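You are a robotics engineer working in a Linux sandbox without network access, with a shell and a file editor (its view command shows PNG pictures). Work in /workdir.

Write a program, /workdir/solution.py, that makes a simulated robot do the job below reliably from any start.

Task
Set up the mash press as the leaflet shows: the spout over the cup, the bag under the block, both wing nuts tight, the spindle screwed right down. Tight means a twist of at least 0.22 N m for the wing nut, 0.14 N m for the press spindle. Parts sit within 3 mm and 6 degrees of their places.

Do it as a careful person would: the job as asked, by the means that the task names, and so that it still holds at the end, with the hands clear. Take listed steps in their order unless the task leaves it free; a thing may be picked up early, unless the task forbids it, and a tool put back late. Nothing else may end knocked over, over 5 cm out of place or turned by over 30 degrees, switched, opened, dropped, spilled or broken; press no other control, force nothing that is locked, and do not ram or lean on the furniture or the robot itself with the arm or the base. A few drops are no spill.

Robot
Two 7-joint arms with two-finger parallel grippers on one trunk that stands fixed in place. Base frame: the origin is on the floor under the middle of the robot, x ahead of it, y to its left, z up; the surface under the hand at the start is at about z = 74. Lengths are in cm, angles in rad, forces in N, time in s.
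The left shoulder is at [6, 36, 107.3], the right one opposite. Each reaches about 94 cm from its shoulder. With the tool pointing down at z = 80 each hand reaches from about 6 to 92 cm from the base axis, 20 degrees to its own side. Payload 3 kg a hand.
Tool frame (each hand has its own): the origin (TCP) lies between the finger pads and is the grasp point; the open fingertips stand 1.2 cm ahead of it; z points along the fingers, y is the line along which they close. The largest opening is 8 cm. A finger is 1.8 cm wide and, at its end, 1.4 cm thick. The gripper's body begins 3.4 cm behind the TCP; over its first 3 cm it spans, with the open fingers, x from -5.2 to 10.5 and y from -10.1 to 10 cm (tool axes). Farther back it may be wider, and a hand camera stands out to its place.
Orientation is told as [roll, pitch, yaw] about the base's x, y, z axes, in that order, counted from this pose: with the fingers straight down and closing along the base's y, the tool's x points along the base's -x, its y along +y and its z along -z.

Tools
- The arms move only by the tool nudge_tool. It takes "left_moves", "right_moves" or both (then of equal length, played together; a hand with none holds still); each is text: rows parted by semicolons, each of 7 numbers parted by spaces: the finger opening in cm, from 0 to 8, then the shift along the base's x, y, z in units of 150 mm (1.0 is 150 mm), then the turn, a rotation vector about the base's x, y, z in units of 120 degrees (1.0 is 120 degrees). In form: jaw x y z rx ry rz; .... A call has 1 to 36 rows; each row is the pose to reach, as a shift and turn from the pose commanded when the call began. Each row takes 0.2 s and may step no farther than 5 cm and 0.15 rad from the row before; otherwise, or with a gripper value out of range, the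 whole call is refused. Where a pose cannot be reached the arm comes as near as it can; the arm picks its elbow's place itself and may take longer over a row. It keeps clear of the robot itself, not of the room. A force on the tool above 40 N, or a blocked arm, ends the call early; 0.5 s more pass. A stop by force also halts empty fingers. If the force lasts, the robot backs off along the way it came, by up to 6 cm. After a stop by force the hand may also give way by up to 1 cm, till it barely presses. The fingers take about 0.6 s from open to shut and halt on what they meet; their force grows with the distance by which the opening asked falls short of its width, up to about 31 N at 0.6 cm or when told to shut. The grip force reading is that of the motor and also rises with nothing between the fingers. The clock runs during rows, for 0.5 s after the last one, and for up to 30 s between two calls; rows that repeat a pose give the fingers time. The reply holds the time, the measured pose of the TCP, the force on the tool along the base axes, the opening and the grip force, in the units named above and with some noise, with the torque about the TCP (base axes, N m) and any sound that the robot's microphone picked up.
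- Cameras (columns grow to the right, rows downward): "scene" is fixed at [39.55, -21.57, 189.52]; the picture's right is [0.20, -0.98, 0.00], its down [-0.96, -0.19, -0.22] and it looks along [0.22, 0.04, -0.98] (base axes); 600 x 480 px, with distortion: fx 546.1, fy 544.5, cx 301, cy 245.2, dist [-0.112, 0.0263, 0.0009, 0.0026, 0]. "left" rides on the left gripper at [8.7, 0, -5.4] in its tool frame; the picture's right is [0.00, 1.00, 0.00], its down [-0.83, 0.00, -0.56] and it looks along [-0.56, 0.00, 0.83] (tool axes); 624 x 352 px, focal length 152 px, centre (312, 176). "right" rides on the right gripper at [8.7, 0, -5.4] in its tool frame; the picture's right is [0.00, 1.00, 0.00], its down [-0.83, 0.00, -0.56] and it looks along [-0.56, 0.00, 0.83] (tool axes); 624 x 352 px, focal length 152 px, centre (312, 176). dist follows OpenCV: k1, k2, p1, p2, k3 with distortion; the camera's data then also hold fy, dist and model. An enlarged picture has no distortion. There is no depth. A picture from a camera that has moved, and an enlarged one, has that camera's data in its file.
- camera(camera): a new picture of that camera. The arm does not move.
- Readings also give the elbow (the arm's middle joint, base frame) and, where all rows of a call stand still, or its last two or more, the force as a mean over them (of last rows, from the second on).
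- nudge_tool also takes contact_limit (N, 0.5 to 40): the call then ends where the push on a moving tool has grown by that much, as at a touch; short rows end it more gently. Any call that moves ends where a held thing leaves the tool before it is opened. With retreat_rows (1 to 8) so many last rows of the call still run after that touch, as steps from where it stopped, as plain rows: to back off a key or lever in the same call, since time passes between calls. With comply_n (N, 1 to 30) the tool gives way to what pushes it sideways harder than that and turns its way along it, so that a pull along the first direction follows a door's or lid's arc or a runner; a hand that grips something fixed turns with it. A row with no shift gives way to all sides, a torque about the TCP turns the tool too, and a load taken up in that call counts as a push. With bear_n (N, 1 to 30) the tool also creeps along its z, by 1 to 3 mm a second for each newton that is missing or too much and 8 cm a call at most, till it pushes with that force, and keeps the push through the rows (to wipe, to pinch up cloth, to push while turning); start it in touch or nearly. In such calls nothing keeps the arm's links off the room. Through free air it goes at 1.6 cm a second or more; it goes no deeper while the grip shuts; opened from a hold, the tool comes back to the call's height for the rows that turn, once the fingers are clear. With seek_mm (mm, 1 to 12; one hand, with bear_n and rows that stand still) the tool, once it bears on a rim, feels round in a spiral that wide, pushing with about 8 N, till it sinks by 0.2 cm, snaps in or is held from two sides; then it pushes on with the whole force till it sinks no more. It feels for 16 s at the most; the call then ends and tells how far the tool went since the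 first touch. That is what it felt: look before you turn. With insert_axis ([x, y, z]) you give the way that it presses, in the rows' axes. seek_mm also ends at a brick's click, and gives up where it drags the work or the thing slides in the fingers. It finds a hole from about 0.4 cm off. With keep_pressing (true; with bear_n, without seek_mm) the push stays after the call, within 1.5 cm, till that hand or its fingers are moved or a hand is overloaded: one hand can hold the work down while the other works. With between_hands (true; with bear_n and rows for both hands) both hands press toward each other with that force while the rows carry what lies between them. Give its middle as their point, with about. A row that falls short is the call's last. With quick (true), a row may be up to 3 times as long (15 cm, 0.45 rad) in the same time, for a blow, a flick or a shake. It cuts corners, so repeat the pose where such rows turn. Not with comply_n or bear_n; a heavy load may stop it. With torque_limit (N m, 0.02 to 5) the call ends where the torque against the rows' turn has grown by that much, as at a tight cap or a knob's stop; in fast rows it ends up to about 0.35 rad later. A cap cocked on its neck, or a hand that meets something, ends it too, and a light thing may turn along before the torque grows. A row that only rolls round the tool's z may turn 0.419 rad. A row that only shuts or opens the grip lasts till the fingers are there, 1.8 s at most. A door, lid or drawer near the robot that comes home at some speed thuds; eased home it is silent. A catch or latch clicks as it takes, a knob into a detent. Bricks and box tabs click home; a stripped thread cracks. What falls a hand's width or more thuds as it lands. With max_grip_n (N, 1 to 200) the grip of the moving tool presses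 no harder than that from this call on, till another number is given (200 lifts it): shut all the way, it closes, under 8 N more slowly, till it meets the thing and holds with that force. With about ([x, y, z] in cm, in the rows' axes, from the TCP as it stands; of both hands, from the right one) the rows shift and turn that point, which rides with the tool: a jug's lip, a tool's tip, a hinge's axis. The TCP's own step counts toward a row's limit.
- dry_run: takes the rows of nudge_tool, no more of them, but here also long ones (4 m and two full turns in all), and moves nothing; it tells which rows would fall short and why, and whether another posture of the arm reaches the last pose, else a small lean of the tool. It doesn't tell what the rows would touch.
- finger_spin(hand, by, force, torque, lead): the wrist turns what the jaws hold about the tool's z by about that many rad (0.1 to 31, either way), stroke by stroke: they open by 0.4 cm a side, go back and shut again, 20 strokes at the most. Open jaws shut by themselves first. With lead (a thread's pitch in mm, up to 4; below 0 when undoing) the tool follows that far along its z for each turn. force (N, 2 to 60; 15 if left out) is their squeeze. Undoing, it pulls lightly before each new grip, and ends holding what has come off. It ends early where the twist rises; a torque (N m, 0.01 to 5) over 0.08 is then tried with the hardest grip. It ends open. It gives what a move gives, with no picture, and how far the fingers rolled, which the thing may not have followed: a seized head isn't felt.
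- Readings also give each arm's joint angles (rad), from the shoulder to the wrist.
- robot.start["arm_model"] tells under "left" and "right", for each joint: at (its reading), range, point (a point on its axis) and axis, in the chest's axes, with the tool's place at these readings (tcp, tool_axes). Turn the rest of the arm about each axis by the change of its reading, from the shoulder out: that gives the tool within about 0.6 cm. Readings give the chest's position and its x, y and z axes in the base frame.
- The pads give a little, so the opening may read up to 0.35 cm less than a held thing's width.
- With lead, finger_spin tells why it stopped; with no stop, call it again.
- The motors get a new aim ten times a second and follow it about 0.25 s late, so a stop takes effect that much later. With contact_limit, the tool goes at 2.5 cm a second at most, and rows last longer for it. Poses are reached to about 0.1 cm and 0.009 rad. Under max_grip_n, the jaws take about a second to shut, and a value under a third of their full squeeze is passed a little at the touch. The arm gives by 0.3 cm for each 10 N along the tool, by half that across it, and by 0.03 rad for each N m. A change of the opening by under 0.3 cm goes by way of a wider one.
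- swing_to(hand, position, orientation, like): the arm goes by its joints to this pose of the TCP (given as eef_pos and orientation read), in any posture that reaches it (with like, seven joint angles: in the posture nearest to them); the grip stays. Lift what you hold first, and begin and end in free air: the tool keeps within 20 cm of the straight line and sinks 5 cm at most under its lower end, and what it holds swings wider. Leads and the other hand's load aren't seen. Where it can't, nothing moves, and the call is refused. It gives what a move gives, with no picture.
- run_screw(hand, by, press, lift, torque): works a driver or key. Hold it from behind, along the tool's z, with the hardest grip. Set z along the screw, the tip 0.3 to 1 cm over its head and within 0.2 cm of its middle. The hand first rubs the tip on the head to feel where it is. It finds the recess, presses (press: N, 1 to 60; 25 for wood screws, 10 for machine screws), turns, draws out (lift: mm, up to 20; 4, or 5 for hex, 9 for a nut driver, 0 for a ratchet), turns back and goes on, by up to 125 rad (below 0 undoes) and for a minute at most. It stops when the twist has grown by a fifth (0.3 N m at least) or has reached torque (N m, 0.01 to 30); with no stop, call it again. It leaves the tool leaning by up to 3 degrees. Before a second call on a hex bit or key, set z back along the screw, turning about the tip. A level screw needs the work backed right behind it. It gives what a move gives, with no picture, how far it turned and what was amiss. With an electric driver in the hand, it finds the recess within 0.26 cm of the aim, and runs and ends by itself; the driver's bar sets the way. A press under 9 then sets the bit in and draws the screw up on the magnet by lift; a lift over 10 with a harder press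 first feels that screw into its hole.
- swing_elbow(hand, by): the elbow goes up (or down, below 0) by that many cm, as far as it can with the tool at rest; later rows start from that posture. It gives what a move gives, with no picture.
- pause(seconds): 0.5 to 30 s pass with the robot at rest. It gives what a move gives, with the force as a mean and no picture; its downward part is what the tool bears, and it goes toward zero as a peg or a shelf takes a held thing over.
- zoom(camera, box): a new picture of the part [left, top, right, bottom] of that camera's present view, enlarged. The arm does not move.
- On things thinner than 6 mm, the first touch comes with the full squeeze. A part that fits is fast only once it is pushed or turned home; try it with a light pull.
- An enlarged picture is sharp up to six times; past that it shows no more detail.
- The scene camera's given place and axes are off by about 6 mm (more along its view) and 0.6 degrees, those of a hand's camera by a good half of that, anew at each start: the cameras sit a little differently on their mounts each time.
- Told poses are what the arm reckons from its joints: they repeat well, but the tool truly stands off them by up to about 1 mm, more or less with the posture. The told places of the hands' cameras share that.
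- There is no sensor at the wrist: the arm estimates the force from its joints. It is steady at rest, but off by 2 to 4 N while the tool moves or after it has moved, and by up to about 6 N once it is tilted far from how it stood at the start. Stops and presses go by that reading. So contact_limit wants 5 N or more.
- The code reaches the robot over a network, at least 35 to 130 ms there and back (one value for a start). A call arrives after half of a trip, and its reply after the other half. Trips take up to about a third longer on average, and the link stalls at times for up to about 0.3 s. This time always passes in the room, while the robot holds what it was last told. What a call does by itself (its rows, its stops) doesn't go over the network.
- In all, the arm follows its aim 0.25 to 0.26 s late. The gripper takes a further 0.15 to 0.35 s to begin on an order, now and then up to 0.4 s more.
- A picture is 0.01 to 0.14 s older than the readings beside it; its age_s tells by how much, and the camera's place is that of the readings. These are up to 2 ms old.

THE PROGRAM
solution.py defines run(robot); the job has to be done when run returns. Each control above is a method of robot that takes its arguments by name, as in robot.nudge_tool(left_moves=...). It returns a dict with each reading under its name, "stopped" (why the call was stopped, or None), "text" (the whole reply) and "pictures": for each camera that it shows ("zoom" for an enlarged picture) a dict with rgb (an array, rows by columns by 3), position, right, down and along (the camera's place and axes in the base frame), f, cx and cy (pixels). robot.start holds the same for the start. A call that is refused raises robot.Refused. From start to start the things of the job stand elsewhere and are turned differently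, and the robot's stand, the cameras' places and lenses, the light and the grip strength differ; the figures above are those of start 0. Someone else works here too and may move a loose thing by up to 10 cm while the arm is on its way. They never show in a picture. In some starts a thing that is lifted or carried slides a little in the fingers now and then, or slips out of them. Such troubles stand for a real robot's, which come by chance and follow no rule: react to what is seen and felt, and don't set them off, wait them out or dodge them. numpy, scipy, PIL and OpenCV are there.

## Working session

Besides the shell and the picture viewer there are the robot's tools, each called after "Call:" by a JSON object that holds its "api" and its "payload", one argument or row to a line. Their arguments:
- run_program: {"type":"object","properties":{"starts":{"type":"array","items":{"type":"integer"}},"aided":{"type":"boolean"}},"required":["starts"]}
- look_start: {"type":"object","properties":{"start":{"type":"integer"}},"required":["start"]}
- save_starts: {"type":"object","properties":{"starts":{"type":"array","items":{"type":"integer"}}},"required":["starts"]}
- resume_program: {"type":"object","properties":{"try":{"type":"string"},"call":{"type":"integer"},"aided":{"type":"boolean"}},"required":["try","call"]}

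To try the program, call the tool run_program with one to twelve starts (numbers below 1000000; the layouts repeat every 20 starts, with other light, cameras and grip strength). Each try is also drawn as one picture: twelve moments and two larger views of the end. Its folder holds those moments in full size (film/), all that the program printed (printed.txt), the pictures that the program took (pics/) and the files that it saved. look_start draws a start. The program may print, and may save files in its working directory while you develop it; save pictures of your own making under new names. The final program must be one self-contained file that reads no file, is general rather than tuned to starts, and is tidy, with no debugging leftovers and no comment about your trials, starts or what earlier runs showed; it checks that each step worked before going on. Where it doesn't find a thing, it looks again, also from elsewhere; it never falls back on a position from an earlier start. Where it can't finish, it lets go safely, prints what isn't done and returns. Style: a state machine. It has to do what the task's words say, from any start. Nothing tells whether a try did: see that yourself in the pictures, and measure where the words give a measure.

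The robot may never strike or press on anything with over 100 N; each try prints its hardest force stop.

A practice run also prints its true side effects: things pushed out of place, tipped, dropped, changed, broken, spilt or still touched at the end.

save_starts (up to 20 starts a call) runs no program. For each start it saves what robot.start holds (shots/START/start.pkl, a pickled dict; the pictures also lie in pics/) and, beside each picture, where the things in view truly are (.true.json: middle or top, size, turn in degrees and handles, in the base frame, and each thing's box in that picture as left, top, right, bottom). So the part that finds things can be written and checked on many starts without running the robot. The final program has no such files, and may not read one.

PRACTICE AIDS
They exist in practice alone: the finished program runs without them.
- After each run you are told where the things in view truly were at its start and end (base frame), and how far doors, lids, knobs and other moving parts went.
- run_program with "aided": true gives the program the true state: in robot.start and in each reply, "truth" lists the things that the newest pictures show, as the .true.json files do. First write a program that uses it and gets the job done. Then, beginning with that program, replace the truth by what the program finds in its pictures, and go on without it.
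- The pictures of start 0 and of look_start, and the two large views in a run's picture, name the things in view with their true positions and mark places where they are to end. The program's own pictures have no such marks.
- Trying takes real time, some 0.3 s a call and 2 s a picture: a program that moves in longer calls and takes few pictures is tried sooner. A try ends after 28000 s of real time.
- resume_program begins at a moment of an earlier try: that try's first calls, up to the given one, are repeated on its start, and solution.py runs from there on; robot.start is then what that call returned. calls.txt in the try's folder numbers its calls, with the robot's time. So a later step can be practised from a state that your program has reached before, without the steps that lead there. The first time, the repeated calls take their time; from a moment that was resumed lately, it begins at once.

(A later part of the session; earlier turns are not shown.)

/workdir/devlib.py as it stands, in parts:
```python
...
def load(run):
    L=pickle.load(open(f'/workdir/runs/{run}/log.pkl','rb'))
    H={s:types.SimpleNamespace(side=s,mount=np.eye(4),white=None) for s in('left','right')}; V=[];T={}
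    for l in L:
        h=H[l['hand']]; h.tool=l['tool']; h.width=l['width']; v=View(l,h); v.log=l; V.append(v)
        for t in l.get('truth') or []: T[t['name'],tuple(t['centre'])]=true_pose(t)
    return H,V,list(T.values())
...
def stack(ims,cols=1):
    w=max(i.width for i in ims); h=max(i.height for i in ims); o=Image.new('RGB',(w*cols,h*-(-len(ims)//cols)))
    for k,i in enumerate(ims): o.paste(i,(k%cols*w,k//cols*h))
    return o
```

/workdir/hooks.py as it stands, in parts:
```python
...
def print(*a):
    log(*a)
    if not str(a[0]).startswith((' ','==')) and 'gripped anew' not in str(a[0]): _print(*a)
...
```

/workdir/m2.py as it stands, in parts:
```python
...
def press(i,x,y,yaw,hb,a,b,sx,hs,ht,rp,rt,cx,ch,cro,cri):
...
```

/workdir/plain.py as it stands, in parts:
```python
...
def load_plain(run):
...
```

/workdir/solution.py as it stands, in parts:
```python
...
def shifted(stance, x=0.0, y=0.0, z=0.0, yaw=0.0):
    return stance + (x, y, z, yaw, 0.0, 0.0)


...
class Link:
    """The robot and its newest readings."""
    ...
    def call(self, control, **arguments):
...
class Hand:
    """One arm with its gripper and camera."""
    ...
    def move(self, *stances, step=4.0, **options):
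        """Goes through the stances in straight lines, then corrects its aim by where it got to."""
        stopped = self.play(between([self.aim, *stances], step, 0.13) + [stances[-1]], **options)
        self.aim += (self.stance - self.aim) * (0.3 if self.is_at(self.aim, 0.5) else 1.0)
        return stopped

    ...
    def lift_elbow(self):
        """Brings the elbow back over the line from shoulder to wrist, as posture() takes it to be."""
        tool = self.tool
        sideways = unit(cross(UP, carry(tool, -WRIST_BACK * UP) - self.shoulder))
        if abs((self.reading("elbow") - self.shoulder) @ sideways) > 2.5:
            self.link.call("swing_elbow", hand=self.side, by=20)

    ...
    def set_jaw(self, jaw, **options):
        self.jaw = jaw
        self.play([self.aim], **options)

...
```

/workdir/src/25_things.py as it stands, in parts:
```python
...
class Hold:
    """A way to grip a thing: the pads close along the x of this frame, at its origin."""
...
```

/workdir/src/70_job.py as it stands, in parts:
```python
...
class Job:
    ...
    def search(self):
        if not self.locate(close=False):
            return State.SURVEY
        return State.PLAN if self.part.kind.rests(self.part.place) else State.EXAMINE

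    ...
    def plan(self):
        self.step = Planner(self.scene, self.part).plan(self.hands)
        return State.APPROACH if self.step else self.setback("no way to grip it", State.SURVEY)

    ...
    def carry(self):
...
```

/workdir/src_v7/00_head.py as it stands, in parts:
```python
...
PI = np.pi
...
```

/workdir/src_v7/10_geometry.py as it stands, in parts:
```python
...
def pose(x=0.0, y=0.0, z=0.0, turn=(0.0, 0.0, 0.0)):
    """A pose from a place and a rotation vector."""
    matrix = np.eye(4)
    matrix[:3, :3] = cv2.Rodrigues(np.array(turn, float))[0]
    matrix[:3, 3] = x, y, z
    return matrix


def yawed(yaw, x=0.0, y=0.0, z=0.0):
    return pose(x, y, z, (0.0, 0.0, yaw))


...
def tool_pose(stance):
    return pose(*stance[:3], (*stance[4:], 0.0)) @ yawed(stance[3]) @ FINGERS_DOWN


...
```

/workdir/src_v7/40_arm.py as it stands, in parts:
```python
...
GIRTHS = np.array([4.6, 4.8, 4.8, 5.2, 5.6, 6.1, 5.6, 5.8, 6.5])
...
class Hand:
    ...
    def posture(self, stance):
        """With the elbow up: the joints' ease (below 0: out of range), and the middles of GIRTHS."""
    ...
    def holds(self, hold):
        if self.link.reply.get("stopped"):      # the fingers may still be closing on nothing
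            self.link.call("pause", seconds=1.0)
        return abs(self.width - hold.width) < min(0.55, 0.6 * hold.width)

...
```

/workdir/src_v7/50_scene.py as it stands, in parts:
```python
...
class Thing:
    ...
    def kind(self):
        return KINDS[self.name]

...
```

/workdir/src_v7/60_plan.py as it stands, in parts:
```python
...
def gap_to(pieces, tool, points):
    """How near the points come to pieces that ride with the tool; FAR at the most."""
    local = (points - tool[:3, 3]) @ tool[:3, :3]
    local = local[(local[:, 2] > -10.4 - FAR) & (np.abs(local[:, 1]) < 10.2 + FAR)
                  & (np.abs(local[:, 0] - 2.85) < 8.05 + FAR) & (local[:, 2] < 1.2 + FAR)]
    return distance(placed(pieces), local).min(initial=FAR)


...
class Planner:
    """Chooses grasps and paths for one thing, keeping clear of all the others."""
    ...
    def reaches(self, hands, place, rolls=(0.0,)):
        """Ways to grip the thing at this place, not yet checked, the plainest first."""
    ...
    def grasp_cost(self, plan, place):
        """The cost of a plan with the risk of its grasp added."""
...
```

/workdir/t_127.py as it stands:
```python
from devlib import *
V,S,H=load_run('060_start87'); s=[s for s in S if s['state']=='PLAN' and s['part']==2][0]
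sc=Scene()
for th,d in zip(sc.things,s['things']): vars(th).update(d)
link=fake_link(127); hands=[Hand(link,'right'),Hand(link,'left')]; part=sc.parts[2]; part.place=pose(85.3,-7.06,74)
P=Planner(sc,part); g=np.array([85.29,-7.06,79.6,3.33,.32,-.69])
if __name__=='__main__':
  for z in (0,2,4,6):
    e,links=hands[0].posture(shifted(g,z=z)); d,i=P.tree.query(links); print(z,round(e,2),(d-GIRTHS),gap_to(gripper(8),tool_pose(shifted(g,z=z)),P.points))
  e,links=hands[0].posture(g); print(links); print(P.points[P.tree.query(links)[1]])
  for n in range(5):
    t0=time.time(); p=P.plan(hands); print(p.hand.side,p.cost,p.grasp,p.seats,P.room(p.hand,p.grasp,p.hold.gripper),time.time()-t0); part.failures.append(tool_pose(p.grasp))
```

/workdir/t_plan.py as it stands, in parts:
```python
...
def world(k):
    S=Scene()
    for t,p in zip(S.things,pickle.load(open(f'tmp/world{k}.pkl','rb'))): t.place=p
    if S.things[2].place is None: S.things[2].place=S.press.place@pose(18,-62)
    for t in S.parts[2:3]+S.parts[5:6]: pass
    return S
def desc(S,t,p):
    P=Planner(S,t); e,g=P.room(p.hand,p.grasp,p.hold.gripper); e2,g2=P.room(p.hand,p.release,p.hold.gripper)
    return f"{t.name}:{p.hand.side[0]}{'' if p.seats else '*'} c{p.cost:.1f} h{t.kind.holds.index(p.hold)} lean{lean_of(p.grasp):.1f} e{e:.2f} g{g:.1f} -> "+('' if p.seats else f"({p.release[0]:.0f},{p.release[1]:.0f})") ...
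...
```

```bash
cd /workdir && cat > t_bag6.py <<'E'
from plain import *
ims=[]
for run,ns in (('062_start123',(124,128,142,146,163,168)),('062_start124',(96,101,116,120,138,143))):
    V,h,link=load_plain(run)
    for n in ns:
        i=Image.fromarray(V[n].rgb).resize((400,226)); ImageDraw.Draw(i).text((4,4),run[-3:]+' '+str(n),fill=(255,0,0)); ims.append(i)
stack(ims,4).save('tmp/v.png')
E
python3 t_bag6.py; sed -n 120,135p runs/062_start123/calls.txt | paste -s; sed -n 94,106p runs/062_start124/calls.txt | paste -s; cat src/30_view.py | sed -n 1,260p
```

```text
120 268.0 s nudge_tool	121 268.1 s zoom	122 280.9 s nudge_tool	123 285.6 s nudge_tool	124 285.7 s zoom	125 288.2 s nudge_tool	126 290.8 s nudge_tool	127 294.1 s nudge_tool	128 294.2 s zoom	129 295.6 s nudge_tool	130 296.8 s nudge_tool	131 301.1 s nudge_tool	132 301.2 s zoom	133 304.9 s nudge_tool	134 305.0 s zoom	135 308.7 s nudge_tool
94 206.3 s nudge_tool	95 211.3 s nudge_tool	96 211.3 s zoom	97 212.5 s swing_elbow	98 215.4 s nudge_tool	99 217.9 s nudge_tool	100 220.3 s nudge_tool	101 220.3 s zoom	102 221.6 s nudge_tool	103 222.8 s nudge_tool	104 223.6 s swing_elbow	105 227.8 s nudge_tool	106 227.8 s zoom
# -------------------------------------------------------------------------------------- vision

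# Redness, yellowness and lightness against the table's grey: usual values and their spread.
COLOURS = {
    "blue": ((-0.65, -0.40, -0.5), (0.30, 0.16, 0.9)),
    "navy": ((-0.05, -0.22, -0.2), (0.07, 0.09, 0.6)),
    "red": ((0.90, 0.03, -0.5), (0.28, 0.12, 0.9)),
    "brass": ((0.26, 0.90, -0.3), (0.12, 0.30, 0.9)),
    "pine": ((0.20, 0.33, -0.1), (0.06, 0.09, 0.7)),
    "walnut": ((0.30, 0.17, -0.5), (0.10, 0.08, 0.6)),
    "cream": ((0.05, 0.14, 0.1), (0.04, 0.045, 0.45)),
    "white": ((0.01, 0.02, 0.35), (0.05, 0.06, 0.35)),
    "steel": ((0.00, -0.01, -0.5), (0.05, 0.06, 0.6)),
    "dark": ((0.00, -0.01, -1.3), (0.07, 0.07, 0.45)),
    "bright": ((0.02, 0.04, 0.45), (0.05, 0.08, 0.13)),
    "paper": ((0.01, 0.005, 0.42), (0.04, 0.04, 0.14)),
    "chalk": ((0.04, 0.075, 0.38), (0.035, 0.04, 0.17)),
    "clay": ((0.20, 0.18, -0.1), (0.05, 0.05, 0.5)),
}


def sample(image, pixels):
    """Values of an image between its pixels; 0 outside."""
    flat = pixels.reshape(-1, 2).astype(np.float32).clip(-1e4, 1e4)
    padded = np.resize(flat, (len(flat) // 1024 + 1, 1024, 2))
    values = cv2.remap(image, padded, None, cv2.INTER_LINEAR).reshape(-1, *image.shape[2:])
    return values[:len(flat)].reshape(*pixels.shape[:-1], *image.shape[2:])


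class View:
    """One picture of a hand camera."""

    def __init__(self, picture, hand):
        self.hand, self.tool = hand, hand.tool
        self.fingers = placed(gripper(hand.width)[:7], self.tool)
        self.rgb = picture["rgb"]
        self.focal = picture["f"]
        self.centre = np.array([picture["cx"], picture["cy"]]) - 0.5
        axes = np.array([picture[name] for name in ("right", "down", "along")]).T
        self.told = pose(*picture["position"], Rotation.from_matrix(axes).as_rotvec())

    @property
    def camera(self):
        return self.told @ self.hand.mount

    def project(self, points, camera=None):
        camera = self.camera if camera is None else camera
        local = (points - camera[:3, 3]) @ camera[:3, :3]
        return self.centre + self.focal * local[..., :2] / np.maximum(local[..., 2:], 0.01)

    def scale(self, point):
        """Pixels for each cm at that point."""
        return self.focal / max((point - self.camera[:3, 3]) @ self.camera[:3, 2], 1.0)

    def frames(self, points):
        pixels = self.project(points)
        return np.all((pixels > 3) & (pixels < np.array(self.rgb.shape[1::-1]) - 4), axis=-1)

    def sees(self, points, screens=()):
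        inside = self.frames(points)
        inside[inside] = ~hidden([*screens, *self.fingers], points[inside], self.camera[:3, 3])
        return inside

    @lru_cache(12)
    def tones(self):
        logs = np.log(cv2.GaussianBlur(np.float32(self.rgb), (0, 0), 0.8) / self.hand.white + 0.05)
        tones = logs @ np.array([[1, 0, 1 / 3], [-1, 1, 1 / 3], [0, -1, 1 / 3]])
        return np.float16(np.minimum(tones, (9.0, 9.0, 0.45)))

    @lru_cache(24)
    def likeness(self, colour):
        """How well each pixel fits the colour, from 0 to 1."""
        usual, spread = np.float32(COLOURS[colour])
        misfit = (((self.tones() - usual) / spread) ** 2).sum(axis=-1)
        return np.exp(-(misfit / 4) ** 2)

    def pierced(self):
        """How surely each pixel lies on or just beside a field of small dark holes, from 0 to 1."""
        scale = self.focal / 27
        blur = max(0.8, 0.08 * scale)
        dy, dx = np.gradient(cv2.GaussianBlur(np.log(np.float32(self.rgb).mean(axis=2) + 25), (0, 0), blur))
        (yy, xy), xx = np.gradient(dy), np.gradient(dx, axis=1)
        pits = xx + yy - np.hypot(xx - yy, 2 * xy)
        disc = cv2.getStructuringElement(cv2.MORPH_ELLIPSE, 2 * [2 * int(0.9 * scale) + 1])
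        for step in (cv2.dilate, cv2.erode, cv2.erode, cv2.dilate, cv2.dilate):
            pits = step(pits, disc)
        return np.float32(np.interp(pits / np.median(pits), (1.6, 3.2), (0.0, 1.0)))

    @lru_cache(12)
    def tinted(self, colours):
        """How well each pixel fits any of the colours, with thin gaps closed."""
        if colours == ("pierced",):
            return self.pierced()
        best = np.max([self.likeness(colour) for colour in colours], axis=0)
        return cv2.morphologyEx(best, cv2.MORPH_CLOSE, np.ones((5, 5)))

    @lru_cache(20)
    def edges(self, blur):
        """The direction and the strength of the change at each pixel."""
        rgb = np.float32(self.rgb)
        level = cv2.GaussianBlur(rgb.mean(axis=2), (0, 0), 5 * blur) + 25
        slopes = np.gradient(cv2.GaussianBlur(rgb, (0, 0), blur * 0.9), axis=(0, 1))
        dy, dx = np.array(slopes) * (blur / level)[..., None]
        return np.dstack([(dx * dx - dy * dy).mean(2), (2 * dx * dy).mean(2)])

    def contrast(self, pixels, normals, blur):
        """How strongly the picture changes across, and not along, lines with these normals."""
        tensor = sample(self.edges(round(blur * 2) / 2), pixels)
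        x, y = normals[..., 0], normals[..., 1]
        return np.sqrt(np.maximum(tensor[..., 0] * (x * x - y * y) + tensor[..., 1] * 2 * x * y, 0))


def sureness(contrast):
    return contrast ** 2 / (contrast ** 2 + 0.025 ** 2)


class Trace:
    """The outline that a thing would have in a view, and the edges found near it."""

    def __init__(self, view, kind, place, screens):
        self.view = view
        solids = placed(kind.pieces, place)
        self.scale = view.scale((place @ kind.mark.frame)[:3, 3])
        self.blur = max(1.0, 0.035 * self.scale)
        points, ways = outline(solids, view.camera[:3, 3], kind.size / 28)
        seen = view.sees(points, [*solids, *screens])
        points, ways = points[seen], ways[seen]
        self.points = carry(inverse(place), points)
        self.pixels = view.project(points)
        self.normals = unit(view.project(points + 0.01 * ways) - self.pixels)[:, ::-1] * (1, -1)

    def agreement(self, shifts=np.zeros((1, 2)), blur=1.0):
        """The share of the outline that lies on edges, for each shift of it in the picture."""
        pixels = self.pixels + shifts[:, None]
        return sureness(self.view.contrast(pixels, self.normals, blur * self.blur)).mean(axis=1)

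    def slide(self, slack):
        """Shifts the whole outline by up to slack cm to where it fits best."""
        for blur in (2.0, 1.0):
            run = spaced(-slack * self.scale, slack * self.scale, blur * self.blur)
            shifts = np.array(list(product(run, run)))
            self.pixels = self.pixels + shifts[np.argmax(self.agreement(shifts, blur))]
            slack = 2.5 * self.blur / self.scale

    def snap(self, reach):
        """Moves each point to the clearest edge within reach cm across the outline."""
        reach = max(reach * self.scale, 1.8 * self.blur)
        run = spaced(-reach, reach, self.blur / 2)
        pixels = self.pixels[:, None] + run[:, None] * self.normals[:, None]
        profile = self.view.contrast(pixels, self.normals[:, None], self.blur)
        before, middle, after = profile[:, :-2], profile[:, 1:-1], profile[:, 2:]
        merit = np.where((middle >= before) & (middle > after), middle, 0)
        best = np.argmax(merit * np.exp(-(run[1:-1] / reach) ** 2), axis=1)[:, None]
        before, middle, after, merit = (np.take_along_axis(values, best, 1)[:, 0]
                                        for values in (before, middle, after, merit))
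        between = (after - before) / np.maximum(4 * middle - 2 * before - 2 * after, 1e-9)
        across = run[1:-1][best[:, 0]] + between.clip(-0.5, 0.5) * (run[1] - run[0])
        self.pixels = self.pixels + across[:, None] * self.normals
        self.weights = sureness(merit)

    def misfit(self, place, mount):
        pixels = self.view.project(carry(place, self.points), self.view.told @ mount)
        return ((pixels - self.pixels) * self.normals).sum(axis=1) / self.blur


def traces(views, kind, place, screens):
    found = [Trace(view, kind, place, screens) for view in views]
    return [trace for trace in found if len(trace.points) >= 12]


def refine(views, kind, start, screens=(), slack=0.5, play=ON_TABLE, frame=None, mount_of=None):
    """Fits a thing's outline to the pictures and returns its pose.

    play tells how far it may shift along and turn about the axes of frame. With mount_of, the
    seat of that hand's camera is fitted along with it.
    """
    frame = pose(*start[:3, 3]) if frame is None else frame
    spread = np.r_[play, np.array([0.4, 0.4, 0.4, 0.008, 0.008, 0.008]) * bool(mount_of)]
    free = np.flatnonzero(spread)
    prior, values = 1 / spread[free] ** 2, np.zeros(12)
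    if mount_of:
        values[6:] = *mount_of.mount[:3, 3], *cv2.Rodrigues(mount_of.mount[:3, :3])[0][:, 0]
    held = inverse(frame) @ start

    def place_at(values):
        return frame @ pose(*values[:3], values[3:6]) @ held

    def misfits(values):
        place, mount = place_at(values), pose(*values[6:9], values[9:])
        return np.concatenate([
            trace.misfit(place, mount if trace.view.hand is mount_of else trace.view.hand.mount)
            for trace in found])

    for reach in (0.3, 0.2, 0.1, 0.1):
        found = traces(views, kind, place_at(values), screens)
        if not found:
            break
        for trace in found:
            if slack:
                trace.slide(slack)
            trace.snap(reach)
        slack = 0
        trust = np.concatenate([trace.weights * 60 / (len(trace.points) + 40) for trace in found])
        misfit = rest = misfits(values)
        slopes = np.array([(misfits(values + 1e-5 * np.eye(12)[k]) - misfit) / 1e-5 for k in free])
        for softness in (3.0, 1.5, 0.7):
            weighted = slopes * trust / (1 + (rest / (softness + 3 * np.median(abs(rest)))) ** 2)
            change = np.linalg.solve(weighted @ slopes.T + np.diag(prior),
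                                     weighted @ misfit + prior * values[free])
            rest = misfit - change @ slopes
        values[free] -= change
        if mount_of:
            mount_of.mount = pose(*values[6:9], values[9:])
    return place_at(values)


def colour_match(views, kind, place, screens=()):
    """The share of a thing's visible surface that has its colours, each colour counting alike."""
    points = carry(place, kind.skin)
    solids = [*placed(kind.pieces, place), *screens]
    shares = {colour: [] for colour in kind.colours if colour}
    for view in views:
        seen, pixels = view.sees(points, solids), view.project(points)
        for colour, values in shares.items():
            values.extend(sample(view.likeness(colour), pixels[seen & (kind.colours == colour)]))
    return np.mean([np.mean(values) for values in shares.values() if values] or [0.0])


def spill(views, kind, place, screens):
    """How much of a thing's marking colour shows just outside its outline."""
    points, values = carry(place, kind.halo), [0.0]
    for view in views:
        eye = view.camera[:3, 3]
        beside = ~hidden(placed(kind.marked, place), eye + 4 * (points - eye), eye)
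        pixels = view.project(points[beside & view.sees(points, screens)])
        values.extend(sample(view.likeness(kind.mark.colour), pixels))
    return np.mean(values)


def edge_match(views, kind, place, screens, slack=0.0):
    """The share of a thing's outline that lies on edges, if it may be off by slack cm."""
    shares, counts = [0.0], [1]
    for trace in traces(views, kind, place, screens):
        run = np.unique(np.linspace(-slack, slack, 5)) * trace.scale
        shares.append(trace.agreement(np.array(list(product(run, run)))).max())
        counts.append(len(trace.points))
    return np.average(shares, weights=counts)


def belief(views, kind, place, screens=()):
    """How well a thing at this place explains the pictures, from 0 to 1."""
    scene = views, kind, place, screens
    return np.sqrt(edge_match(*scene) * colour_match(*scene)) * (1 - spill(*scene))


def likeliest(views, kind, places, screens, slack):
    """The one of these rough places that suits the pictures best."""
    return max(places, key=lambda place: edge_match(views, kind, place, screens, slack)
               * (colour_match(views, kind, place, screens) + 0.3))
```

View /workdir/tmp/v.png

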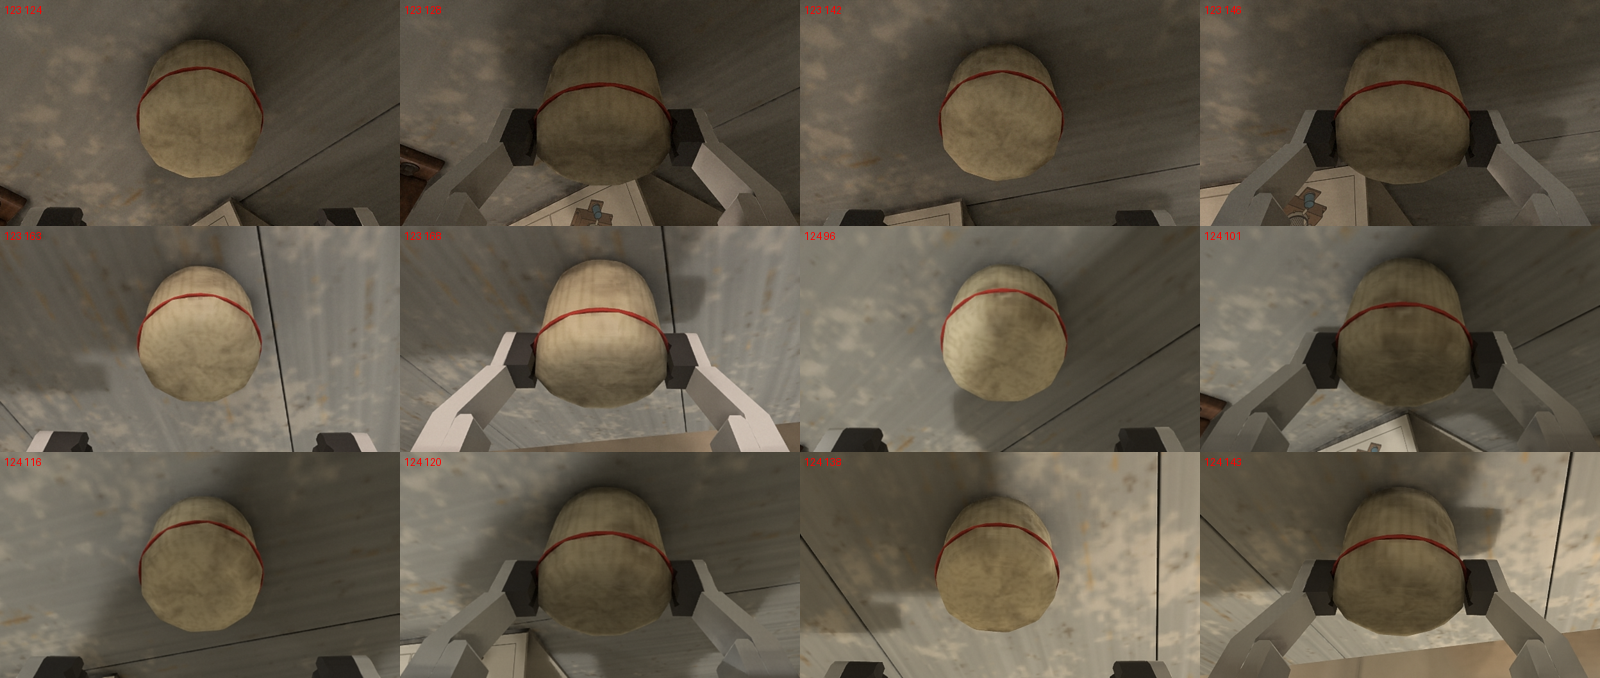

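```bash
cd /workdir; cat t_fall.py; echo -----; cat t_plan.py; echo ----; cat t_moved.py | head -30; nproc; free -g | head -2; grep -h "not where it was" -B3 -A12 runs/0[456]*/log.txt | grep -E "place .*true" | head -0
```

```text
from devlib import *
from multiprocessing import Pool
NAMES={'cup':'drip cup','pan':'drip pan','barrel':'perforated barrel','bag':'cassava mash bag','block':'pressing block','beam':'cross beam','nut':'wing nut','spindle':'press spindle'}
MID={'cup':(0,0,1.8),'pan':(-1.7,0,1),'barrel':(0,0,3.25),'bag':(0,0,2.6),'block':(0,0,1.75),'beam':(0,0,1.4),'nut':(0,0,1.2),'spindle':(0,0,5)}
def cases():
    out=[]
    for d in sorted(glob.glob('runs/04[3-9]*')+glob.glob('runs/05*')):
        run=os.path.basename(d)
        if not os.path.exists(d+'/views.pkl'): continue
        L=pickle.load(open(d+'/views.pkl','rb')); S=pickle.load(open(d+'/snaps.pkl','rb')); seen=collections.Counter()
        for i,(s,nx) in enumerate(zip(S,S[1:])):
            if s['state'] in('SEARCH','EXAMINE'):
                name=Scene().parts[s['part']].name; vs=[l for l in L if s['n']<l['n']<=nx['n']]
                T=[t for l in vs for t in l['truth'] or [] if t['name']==NAMES[name]]
                odd=[t for t in T if (abs(t['tilt']-(80 if name=='spindle' else 0))>8 or t['centre'][2]>78) and not(name=='nut' and t['centre'][2]>93 and t['tilt']<5)]
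                if len(vs)>1 and odd:
                    key=(name,s['state'],tuple(np.round(odd[-1]['centre']))); seen[key]+=1
                    if seen[key]<2: out.append((run,i,odd[-1]))
    return out
def one(case):
    run,i,t=case; V,S,H=load_run(run); s=S[i]; sc=Scene()
    for th,d in zip(sc.things,s['things']): vars(th).update(d)
    part=sc.parts[s['part']]; views=[V[m] for m in V if s['n']<m<=S[i+1]['n']]; close=s['state']=='EXAMINE'
    if FRESH: part.place=None
    best=[0]; _b=belief
    def b(*a): r=_b(*a); best[0]=max(best[0],r); return r
    globals()['belief']=b; t0=time.time(); ok=sc.find(part,views,LIKELY if close else SURE,CLEAR); globals()['belief']=_b
    if ok: e=np.linalg.norm(carry(part.place,np.array(MID[part.name],float))-t['centre']); tl=np.degrees(tilt_of(part.place)); dt=min(abs(tl-t['tilt']),abs(180-tl-t['tilt']) if part.name=='barrel' else 999)
    else: e=dt=99
    return f"{'ok  ' if e<.5 and dt<8 else 'BAD '}{run} {s['n']} {s['state'][:2]} {part.name} {len(views)}v {t['centre']} {t['tilt']} -> b {best[0]:.2f} err {e:.1f} dtilt {dt:.0f} {time.time()-t0:.0f}s"
import collections
FRESH='fresh' in sys.argv
if __name__=='__main__':
    C=cases(); C=[c for c in C if not[a for a in sys.argv[1:] if a!='fresh' and a!='all'] or any(a in c[2]['name'] or a in c[0] for a in sys.argv[1:])]
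    with Pool(2) as p: R=p.map(one,C,1)
    for r in R:
        if r.startswith('BAD') or 'all' in sys.argv: print(r)
    print(sum(r.startswith('ok') for r in R),'of',len(R))
-----
from devlib import *
link=fake_link(); hands=[Hand(link,'right'),Hand(link,'left')]
def world(k):
    S=Scene()
    for t,p in zip(S.things,pickle.load(open(f'tmp/world{k}.pkl','rb'))): t.place=p
    if S.things[2].place is None: S.things[2].place=S.press.place@pose(18,-62)
    for t in S.parts[2:3]+S.parts[5:6]: pass
    return S
def desc(S,t,p):
    P=Planner(S,t); e,g=P.room(p.hand,p.grasp,p.hold.gripper); e2,g2=P.room(p.hand,p.release,p.hold.gripper)
    return f"{t.name}:{p.hand.side[0]}{'' if p.seats else '*'} c{p.cost:.1f} h{t.kind.holds.index(p.hold)} lean{lean_of(p.grasp):.1f} e{e:.2f} g{g:.1f} -> "+('' if p.seats else f"({p.release[0]:.0f},{p.release[1]:.0f})")+f" yaw{p.release[3]:.1f} lean{lean_of(p.release):.1f} e{e2:.2f} g{g2:.1f}"
if __name__=='__main__':
  for k in eval(sys.argv[1]):
    S=world(k); print('layout',k)
    for t in S.parts:
        for n in range(4):
            t0=time.time(); p=Planner(S,t).plan(hands)
            if p is None: print('   ',t.name,'NO PLAN',vec(t.place),f'{time.time()-t0:.0f}s'); break
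            if len(sys.argv)>2 or p.cost>1.2 or time.time()-t0>8: print('   ',vec(t.place)[:2].round(),desc(S,t,p),f'{time.time()-t0:.0f}s',flush=True)
            t.place=tool_pose(p.release)@p.held
            if p.seats: break
        t.place=S.press.place@t.seat
----
from devlib import *
import collections
from multiprocessing import Pool
def one(run):
    V,S,H=load_run(run); out=[]; rng=np.random.default_rng(1)
    for s,nx in zip(S,S[1:]):
        if s['state']!='APPROACH' or nx['state']!='GRIP' or nx['n'] not in V: continue
        sc=Scene()
        for th,d in zip(sc.things,nx['things']): vars(th).update(d)
        part=sc.parts[s['part']]; k=part.kind; v=V[nx['n']]; others=sc.solids(part); P=part.place
        if not k.rests(P): continue
        b0=belief([v],k,P,others); e0=edge_match([v],k,P,others)
        for d in (1.5,2.5,4,6):
            for a in (0,PI/2,PI,-PI/2,rng.uniform(0,7)):
                a=a+yaw_of(P); start=pose(d*np.cos(a),d*np.sin(a))@P
                p=refine([v],k,start,others,.8); err=np.linalg.norm(carry(p,k.skin)-carry(P,k.skin),axis=1).max() if k.period or part.name=='spindle' else np.linalg.norm((p-P)[:2,3])
                out.append((part.name,d,err,belief([v],k,p,others),edge_match([v],k,p,others),b0,e0))
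    return out
if __name__=='__main__':
    runs=[os.path.basename(d) for d in sorted(glob.glob('runs/060*'))][:6]
    with Pool(2) as p: R=sum(p.map(one,runs,1),[])
    pickle.dump(R,open('tmp/moved.pkl','wb'))
    for name in sorted({r[0] for r in R}):
        for d in (1.5,2.5,4,6):
            A=np.array([r[2:] for r in R if r[0]==name and r[1]==d]); W=A[A[:,0]>.5]
            print(name,d,'wrong %d/%d'%(len(W),len(A)),'belief top',np.sort(W[:,1])[::-1][:4],'ratio',np.sort(W[:,1]/W[:,3])[::-1][:3],'>.35: %d'%(W[:,1]>.35).sum(),'>.5: %d'%(W[:,1]>.5).sum())
2
               total        used        free      shared  buff/cache   available
Mem:               3           0           3           0           0           3
```

```bash
cd /workdir && cat > t_mv.py <<'E'
import re,glob,numpy as np
# real disturbances seen in aided logs: the true place of a part before and after
for f in sorted(glob.glob('runs/0[3-6]*/log.txt')):
    L=open(f).read().split('\n')
    found=None
    for i,l in enumerate(L):
        if 'it is not where it was' in l:
            pl=[x for x in L[max(0,i-14):i+3] if x.startswith('   place')]
            if pl:
                m=re.search(r'place \[([^\]]*)\].*true \[([^\]]*)\]',pl[-1])
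                if m:
                    a=np.array(m[1].split(),float); b=np.array(m[2].split(','),float); d=np.linalg.norm((a-b)[:2])
                    if d>1.2: print(f[5:-8],l.split(':')[0],a[:2],b[:2],round(d,1))
E
python3 t_mv.py; ls runs/0[3-6]*/log.txt | wc -l
```

```text
030_start0 barrel [73.69  9.42] [76.5  5. ] 5.2
030_start1 nut [ 50.26 -27.37] [ 47.5 -22.7] 5.4
036_start4 nut [ 54.07 -44.01] [ 50.  -39.6] 6.0
036_start7 pan [57.59 16.08] [53.8 20.3] 5.7
037_start9 cup [55.38 -8.66] [50.6 -6.1] 5.4
038_start18 nut [ 62.  -34.8] [ 64.  -40.7] 6.2
038_start7 pan [54.7  17.92] [60.7 20.5] 6.5
045_start39 nut [ 69.86 -48.59] [ 71.3 -41.3] 7.4
046_start49 barrel [ 78.34 -10.82] [ 78.8 -16.6] 5.8
046_start53 barrel [ 70.5 -17.9] [46.7 -2.7] 28.2
047_start23 nut [ 68.29 -30.1 ] [ 74.2 -29.9] 5.9
047_start28 cup [50.66 -6.71] [44.  -6.2] 6.7
047_start33 barrel [82.72  7.2 ] [88.1  8.1] 5.5
047_start34 barrel [53.96 11.93] [61.8 11.2] 7.9
049_start63 cup [52.7  -7.19] [47.7 -4.6] 5.6
056_start56 cup [ 44.9  -11.86] [ 41.1 -15.6] 5.3
056_start61 nut [ 50.27 -27.36] [ 55.8 -26.2] 5.7
058_start68 cup [50.62 -6.69] [57.1 -5.9] 6.5
058_start72 barrel [79.73 11.85] [87.7 14.4] 8.4
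058_start74 bag [77.99 24.58] [83.9 23.7] 6.0
059_start79 cup [55.2  -2.48] [56.2  3.7] 6.3
059_start82 cup [ 49.59 -11.86] [43.7 -8.1] 7.0
059_start83 nut [ 48.03 -34.06] [ 48.4 -28. ] 6.1
060_start84 bag [53.96 12.03] [55.4  7. ] 5.2
061_start93 cup [59.4  -4.53] [49.8 -2.8] 9.8
061_start96 bag [54.09 12.16] [51.7 18.2] 6.5
061_start99 nut [ 69.89 -48.74] [ 73.3 -55.1] 7.2
109
```

```bash
cd /workdir && cat > t_mc.py <<'E'
from t_plan import *
from multiprocessing import Pool
def cases(k):
    rng=np.random.default_rng(k); S=world(k); out=[]
    for i,t in enumerate(S.parts):
        home=t.place; P=Planner(S,t); flat=cKDTree(P.points[:,:2]); n=0
        for _ in range(200):
            a=rng.uniform(0,2*PI); place=pose(*rng.uniform(5,10)*np.array([np.cos(a),np.sin(a)]))@home
            pts=carry(place,t.kind.cloud)
            if flat.query(pts[:,:2])[0].min()<1.0 or pts[:,0].min()<33 or pts[:,0].max()>94: continue
            out.append((k,i,place)); n+=1
            if n==8: break
        t.place=S.press.place@t.seat
    return out
def setup(k,i,place):
    S=world(k)
    for t in S.parts[:i]: t.place=S.press.place@t.seat
    t=S.parts[i]; t.place=place; return S,t,Planner(S,t)
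def one(c):
    S,t,P=setup(*c); best=np.inf; bp=None
    for p in P.reaches(hands,t.place):
        if p.cost>=best or best<2: break
        g=P.grasp_cost(p,t.place)
        if g<best: best,bp=g,p
    return c,t.name,best,bp and (bp.hand.side,t.kind.holds.index(bp.hold),bp.grasp)
if __name__=='__main__':
    t0=time.time(); C=sum(map(cases,range(20)),[])
    if len(sys.argv)>1: C=[r[0] for r in pickle.load(open('tmp/mc.pkl','rb')) if r[2]>3]
    with Pool(2) as p: R=p.map(one,C,4)
    if len(sys.argv)==1: pickle.dump(R,open('tmp/mc.pkl','wb'))
    for name in dict.fromkeys(r[1] for r in R):
        A=np.array([r[2] for r in R if r[1]==name]); print(name,len(A),'>3:',(A>3).sum(),'none:',np.isinf(A).sum())
    for c,name,b,p in R:
        if b>3 or len(sys.argv)>1: print(c[0],name,c[2][:2,3].round(1),'press',world(c[0]).press.place[:2,3].round(),round(b,1),p)
    print(time.time()-t0)
E
timeout 570 python3 t_mc.py
```

```text
cup 160 >3: 0 none: 0
pan 160 >3: 0 none: 0
barrel 160 >3: 1 none: 0
bag 160 >3: 0 none: 0
block 160 >3: 18 none: 17
beam 160 >3: 0 none: 0
nut 320 >3: 6 none: 6
spindle 160 >3: 2 none: 1
3 barrel [83.8 -4.2] press [ 72. -14.] 3.8 ('left', 4, array([83.84, -4.25, 79.6 , -0.51, -0.3 , -0.52]))
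4 nut [ 75.5 -22.7] press [ 67. -19.] inf None
4 nut [ 75.9 -24.4] press [ 67. -19.] inf None
4 nut [ 77.8 -25.2] press [ 67. -19.] inf None
4 nut [ 77.7 -23.3] press [ 67. -19.] inf None
6 block [ 83.6 -15.1] press [ 72. -14.] inf None
6 block [ 84.  -17.9] press [ 72. -14.] inf None
6 block [ 85.2 -16.7] press [ 72. -14.] inf None
6 block [ 85.4 -14.3] press [ 72. -14.] inf None
6 block [ 82.8 -14.2] press [ 72. -14.] inf None
7 block [ 84.4 -18.9] press [ 72. -14.] inf None
8 block [ 85.7 -22.7] press [ 72. -14.] 3.1 ('right', 10, array([ 85.67, -22.73,  77.84,  -2.02,   0.68,  -0.32]))
9 spindle [ 91.2 -48.6] press [ 67. -19.] inf None
10 block [ 85.4 -26.2] press [ 72. -14.] inf None
10 block [ 85.3 -26.3] press [ 72. -14.] inf None
11 spindle [ 84.4 -56. ] press [ 67. -19.] 4.3 ('right', 9, array([ 91.51, -50.39,  77.  ,   0.66,  -0.07,  -0.42]))
12 block [ 83.7 -20.5] press [ 72. -14.] inf None
13 block [ 83.6 -15.6] press [ 72. -14.] inf None
13 block [ 83.4 -15.8] press [ 72. -14.] inf None
13 block [ 82.9 -12.7] press [ 72. -14.] inf None
13 block [ 86.1 -15.4] press [ 72. -14.] inf None
13 block [ 85.1 -16.6] press [ 72. -14.] inf None
13 nut [ 73.6 -30.1] press [ 72. -14.] inf None
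14 block [ 90.2 -16.2] press [77. -9.] inf None
14 block [ 89.9 -16.7] press [77. -9.] inf None
17 nut [ 65.4 -57.7] press [ 67. -19.] inf None
18 block [ 83.6 -21.6] press [ 72. -14.] inf None
198.08020544052124
```

```bash
cd /workdir && cat > t_mc2.py <<'E'
from t_mc import *
def two(c):
    S,t,P=setup(*c); t0=time.time(); p=P.plan(hands)
    return f"{c[0]} {t.name} {c[2][:2,3].round(1)} "+('NONE' if p is None else desc(S,t,p)+f' {p.grasp}')+f' {time.time()-t0:.0f}s'
if __name__=='__main__':
    C=[r[0] for r in pickle.load(open('tmp/mc.pkl','rb')) if r[2]>3]
    with Pool(2) as p: print('\n'.join(p.map(two,C,1)))
E
timeout 570 python3 t_mc2.py; python3 - <<'E'
import sys; sys.argv=['x']
from t_plan import *
for k in range(20):
    S=world(k); print(k,S.press.place[:2,3].round(),*[f'{t.name}{t.place[:2,3].round().astype(int)}' for t in S.parts if t.name in('block','nut','barrel')])
E
```

```text
3 barrel [83.8 -4.2] barrel:l* c4.8 h4 lean0.6 e0.25 g0.2 -> (54,6) yaw-2.6 lean0.6 e0.56 g2.0 [83.84 -4.25 79.6  -0.51 -0.3  -0.52] 3s
4 nut [ 75.5 -22.7] NONE 2s
4 nut [ 75.9 -24.4] NONE 2s
4 nut [ 77.8 -25.2] nut:r* c4.8 h3 lean0.5 e0.30 g0.7 -> (54,-44) yaw0.0 lean0.5 e1.00 g2.0 [ 77.61 -25.07  76.27  -0.49   0.38   0.3 ] 4s
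4 nut [ 77.7 -23.3] NONE 1s
6 block [ 83.6 -15.1] block:r* c3.6 h4 lean0.2 e0.04 g0.3 -> (54,6) yaw1.0 lean0.2 e0.72 g2.0 [ 83.57 -15.13  78.3    2.6    0.23   0.03] 5s
6 block [ 84.  -17.9] block:r* c4.4 h2 lean0.3 e0.24 g0.2 -> (54,4) yaw1.0 lean0.3 e0.48 g2.0 [ 83.96 -17.89  78.39   2.09   0.35  -0.01] 5s
6 block [ 85.2 -16.7] NONE 3s
6 block [ 85.4 -14.3] NONE 3s
6 block [ 82.8 -14.2] block:r* c2.8 h7 lean0.2 e0.07 g0.5 -> (54,6) yaw1.3 lean0.2 e0.78 g2.0 [ 82.85 -14.18  78.18   3.37   0.18   0.04] 5s
7 block [ 84.4 -18.9] block:r* c2.9 h6 lean0.2 e0.10 g0.4 -> (54,4) yaw1.1 lean0.2 e0.85 g2.0 [ 84.42 -18.94  78.18   0.     0.18   0.  ] 4s
8 block [ 85.7 -22.7] block:r* c4.4 h10 lean0.7 e0.07 g0.3 -> (54,4) yaw1.6 lean0.7 e0.59 g2.0 [ 85.67 -22.73  77.84  -2.02   0.68  -0.32] 3s
9 spindle [ 91.2 -48.6] NONE 5s
10 block [ 85.4 -26.2] block:r* c2.3 h6 lean0.2 e0.05 g0.8 -> (54,6) yaw1.1 lean0.2 e0.86 g2.0 [ 85.39 -26.2   78.18   0.07   0.18   0.01] 6s
10 block [ 85.3 -26.3] block:r* c2.3 h6 lean0.2 e0.07 g0.8 -> (54,6) yaw1.1 lean0.2 e0.86 g2.0 [ 85.26 -26.29  78.18   0.07   0.18   0.01] 5s
11 spindle [ 84.4 -56. ] spindle:r* c6.6 h9 lean0.4 e0.04 g0.2 -> (56,-46) yaw-0.9 lean0.4 e0.26 g2.0 [ 91.51 -50.39  77.     0.66  -0.07  -0.42] 5s
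12 block [ 83.7 -20.5] block:r* c3.3 h2 lean0.3 e0.30 g0.4 -> (54,-38) yaw2.6 lean0.3 e0.40 g2.0 [ 83.72 -20.51  78.39   2.12   0.35   0.  ] 6s
13 block [ 83.6 -15.6] block:r* c4.0 h6 lean0.2 e0.11 g0.2 -> (54,4) yaw1.1 lean0.2 e0.76 g2.0 [ 83.56 -15.57  78.18   3.19   0.18   0.01] 5s
13 block [ 83.4 -15.8] block:r* c3.3 h4 lean0.2 e0.04 g0.4 -> (54,4) yaw1.1 lean0.2 e0.67 g2.0 [ 83.36 -15.77  78.3    2.68   0.23   0.05] 6s
13 block [ 82.9 -12.7] block:r* c2.7 h6 lean0.2 e0.10 g0.5 -> (54,4) yaw1.1 lean0.2 e0.76 g2.0 [ 82.93 -12.73  78.18   3.19   0.18   0.01] 6s
13 block [ 86.1 -15.4] NONE 3s
13 block [ 85.1 -16.6] block:r* c5.3 h8 lean0.2 e0.04 g0.2 -> (54,4) yaw1.1 lean0.2 e0.66 g2.0 [ 85.1  -16.59  78.3    0.56   0.23  -0.03] 5s
13 nut [ 73.6 -30.1] nut:r* c3.5 h3 lean0.5 e0.78 g0.6 -> (54,-32) yaw0.2 lean0.5 e0.96 g2.0 [ 73.33 -30.08  76.27  -0.34   0.32   0.36] 4s
14 block [ 90.2 -16.2] NONE 3s
14 block [ 89.9 -16.7] NONE 2s
17 nut [ 65.4 -57.7] nut:r* c3.0 h3 lean0.2 e0.68 g0.3 -> (54,-44) yaw-0.0 lean0.2 e0.53 g2.0 [ 65.35 -57.75  76.     1.02  -0.09  -0.15] 5s
18 block [ 83.6 -21.6] block:r* c2.3 h7 lean0.2 e0.07 g0.7 -> (54,10) yaw0.9 lean0.2 e0.84 g2.0 [ 83.59 -21.63  78.18   0.42   0.16   0.07] 5s
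0 [ 72. -14.] barrel[74  9] block[ 80 -34] nut[ 65 -45] nut[ 70 -31]
1 [ 67. -19.] barrel[77 -4] block[ 70 -39] nut[ 50 -50] nut[ 50 -27]
2 [ 67. -19.] barrel[79 -8] block[ 71 -37] nut[ 61 -39] nut[ 53 -28]
3 [ 72. -14.] barrel[82  4] block[ 81 -33] nut[ 59 -24] nut[ 68 -30]
4 [ 67. -19.] barrel[66  9] block[ 78 -39] nut[ 59 -42] nut[ 78 -31]
5 [ 67. -19.] barrel[69  2] block[ 73 -39] nut[ 62 -51] nut[ 63 -40]
6 [ 72. -14.] barrel[82 -4] block[ 84 -24] nut[ 68 -33] nut[ 54 -39]
7 [ 72. -14.] barrel[84 -1] block[ 84 -25] nut[ 71 -34] nut[ 50 -43]
8 [ 72. -14.] barrel[84 -1] block[ 84 -32] nut[ 65 -30] nut[ 63 -34]
9 [ 67. -19.] barrel[ 78 -11] block[ 74 -38] nut[ 63 -36] nut[ 61 -46]
10 [ 72. -14.] barrel[67  3] block[ 83 -32] nut[ 68 -41] nut[ 70 -32]
11 [ 67. -19.] barrel[ 79 -12] block[ 79 -37] nut[ 69 -39] nut[ 56 -44]
12 [ 72. -14.] barrel[80 12] block[ 83 -30] nut[ 69 -45] nut[ 69 -38]
13 [ 72. -14.] barrel[83  7] block[ 84 -23] nut[ 58 -38] nut[ 65 -32]
14 [77. -9.] barrel[82 13] block[ 86 -25] nut[ 74 -25] nut[ 64 -33]
15 [ 67. -19.] barrel[ 79 -17] block[ 76 -39] nut[ 64 -42] nut[ 49 -31]
16 [ 72. -14.] barrel[71  7] block[ 78 -34] nut[ 64 -37] nut[ 54 -17]
17 [ 67. -19.] barrel[ 79 -14] block[ 78 -38] nut[ 59 -42] nut[ 63 -51]
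18 [ 72. -14.] barrel[76  7] block[ 81 -30] nut[ 59 -41] nut[ 62 -35]
19 [ 72. -19.] barrel[ 82 -27] block[ 76 -39] nut[ 67 -35] nut[ 70 -49]
```

```bash
cd /workdir && cat > t_127c.py <<'E'
from t_127 import *
K=part.kind
K.holds=K.holds+[Hold(yawed(yaw) @ pose(3.35, z=6.0), 0.3, 1.6, seats=False, risk=1.0) for yaw in np.arange(24)*PI/12]
ok=[]
for p in P.reaches(hands,part.place):
    c=P.grasp_cost(p,part.place)
    if np.isfinite(c): ok.append((c,p))
ok.sort(key=lambda o:o[0])
for c,p in ok[:12]:
    e,links=p.hand.posture(p.grasp)
    print(p.hand.side,round(c,2),part.kind.holds.index(p.hold),p.grasp,round(e,2),(P.tree.query(links)[0]-GIRTHS)[:6],round(gap_to(p.hold.gripper,tool_pose(p.grasp),P.points),2))
print(len(ok))
p=P.plan(hands); print(p.hand.side,p.cost,p.grasp,p.release)
E
python3 t_127c.py; sed -n 96,112p runs/062_start127/calls.txt | paste -s;  sed -n 184,198p runs/062_start127/calls.txt | paste -s
```

```text
right 2.6 42 [ 84.43 -10.3   80.     2.88  -0.12  -0.43] 0.64 [1.69 1.5  1.07 2.9  0.81 0.77] 1.02
right 3.15 44 [ 86.17 -10.3   80.     3.4    0.16  -0.58] 0.54 [3.67 3.35 1.76 0.91 2.28 0.65] 1.59
right 3.29 35 [82.4  -5.38 80.    1.05  0.13 -0.07] 0.06 [4.38 6.25 3.53 2.1  0.77 1.34] 0.27
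left 3.54 30 [86.17 -3.82 80.   -0.26 -0.19 -0.72] 0.07 [1.25 1.   3.8  6.34 8.4  8.61] 0.79
left 3.58 30 [86.17 -3.82 80.   -3.4  -0.19 -0.72] 0.07 [1.25 1.   3.8  6.34 8.4  8.61] 1.14
right 4.45 43 [ 85.3  -10.41  80.     3.14  -0.    -0.6 ] 0.51 [1.53 0.67 2.59 0.39 3.47 2.91] 0.85
left 4.55 30 [86.17 -3.82 80.   -3.4  -0.23 -0.87] 0.05 [0.66 1.48 5.05 8.08 8.14 9.06] 0.44
7
right 3.263284294868042 [ 84.43 -10.3   80.     2.88  -0.12  -0.43] [50.76  4.87 80.    1.31 -0.43  0.12]
96 223.8 s swing_elbow	97 226.5 s nudge_tool	98 227.8 s swing_elbow	99 229.1 s nudge_tool	100 229.2 s zoom	101 231.5 s nudge_tool	102 234.2 s nudge_tool	103 235.8 s nudge_tool	104 237.4 s pause	105 237.5 s zoom	106 239.2 s nudge_tool	107 240.8 s pause	108 241.8 s nudge_tool	109 243.4 s pause	110 244.3 s nudge_tool	111 246.3 s nudge_tool	112 247.4 s nudge_tool
184 426.7 s nudge_tool	185 426.8 s zoom	186 428.4 s swing_elbow	187 430.6 s nudge_tool	188 433.2 s nudge_tool	189 435.0 s nudge_tool	190 435.1 s zoom	191 436.6 s nudge_tool	192 437.9 s pause	193 440.2 s nudge_tool	194 441.8 s pause	195 442.8 s nudge_tool	196 444.2 s nudge_tool	197 447.1 s nudge_tool	198 447.1 s zoom
```

```bash
cd /workdir && cat src/*.py > solution.py && cat >> solution.py <<'E'


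def run(robot):
    np.set_printoptions(precision=2, suppress=True, linewidth=200)
    link = Link(robot)
    link.reply = robot.pause(seconds=0.5)
    h = Hand.__new__(Hand)
    h.link, h.side, h.sign = link, "right", 1
    h.shoulder = np.array([6.0, -36.0, 107.3])
    h.jaw = 8.0
    h.aim = h.stance
    g = h.aim.copy()
    def show(t):
        r = link.reply
        print(t, h.stance, r["right_ft_force"], r["right_ft_torque"], r["right_gripper_width"], r["right_elbow"], r["stopped"], [l for l in r["text"].split("\n") if "lean" in l or "heard" in l or "sound" in l])
    show("start")
    for z in (2, 4, 6, 9, 12):
        h.move(shifted(g, z=z), contact_limit=12); show(f"open up {z}")
    for z in (9, 6, 3, 0):
        h.lift_elbow(); h.move(shifted(g, z=z), contact_limit=12); show(f"open down {z}")
    h.set_jaw(0.0, max_grip_n=10); show("shut 10")
    link.call("pause", seconds=1); show("pause")
    for z in (1, 2, 4, 6, 9, 12):
        h.move(shifted(g, z=z), contact_limit=15); show(f"held up {z}")
E
python3 -c "import solution"
```

```text
(no output)
```

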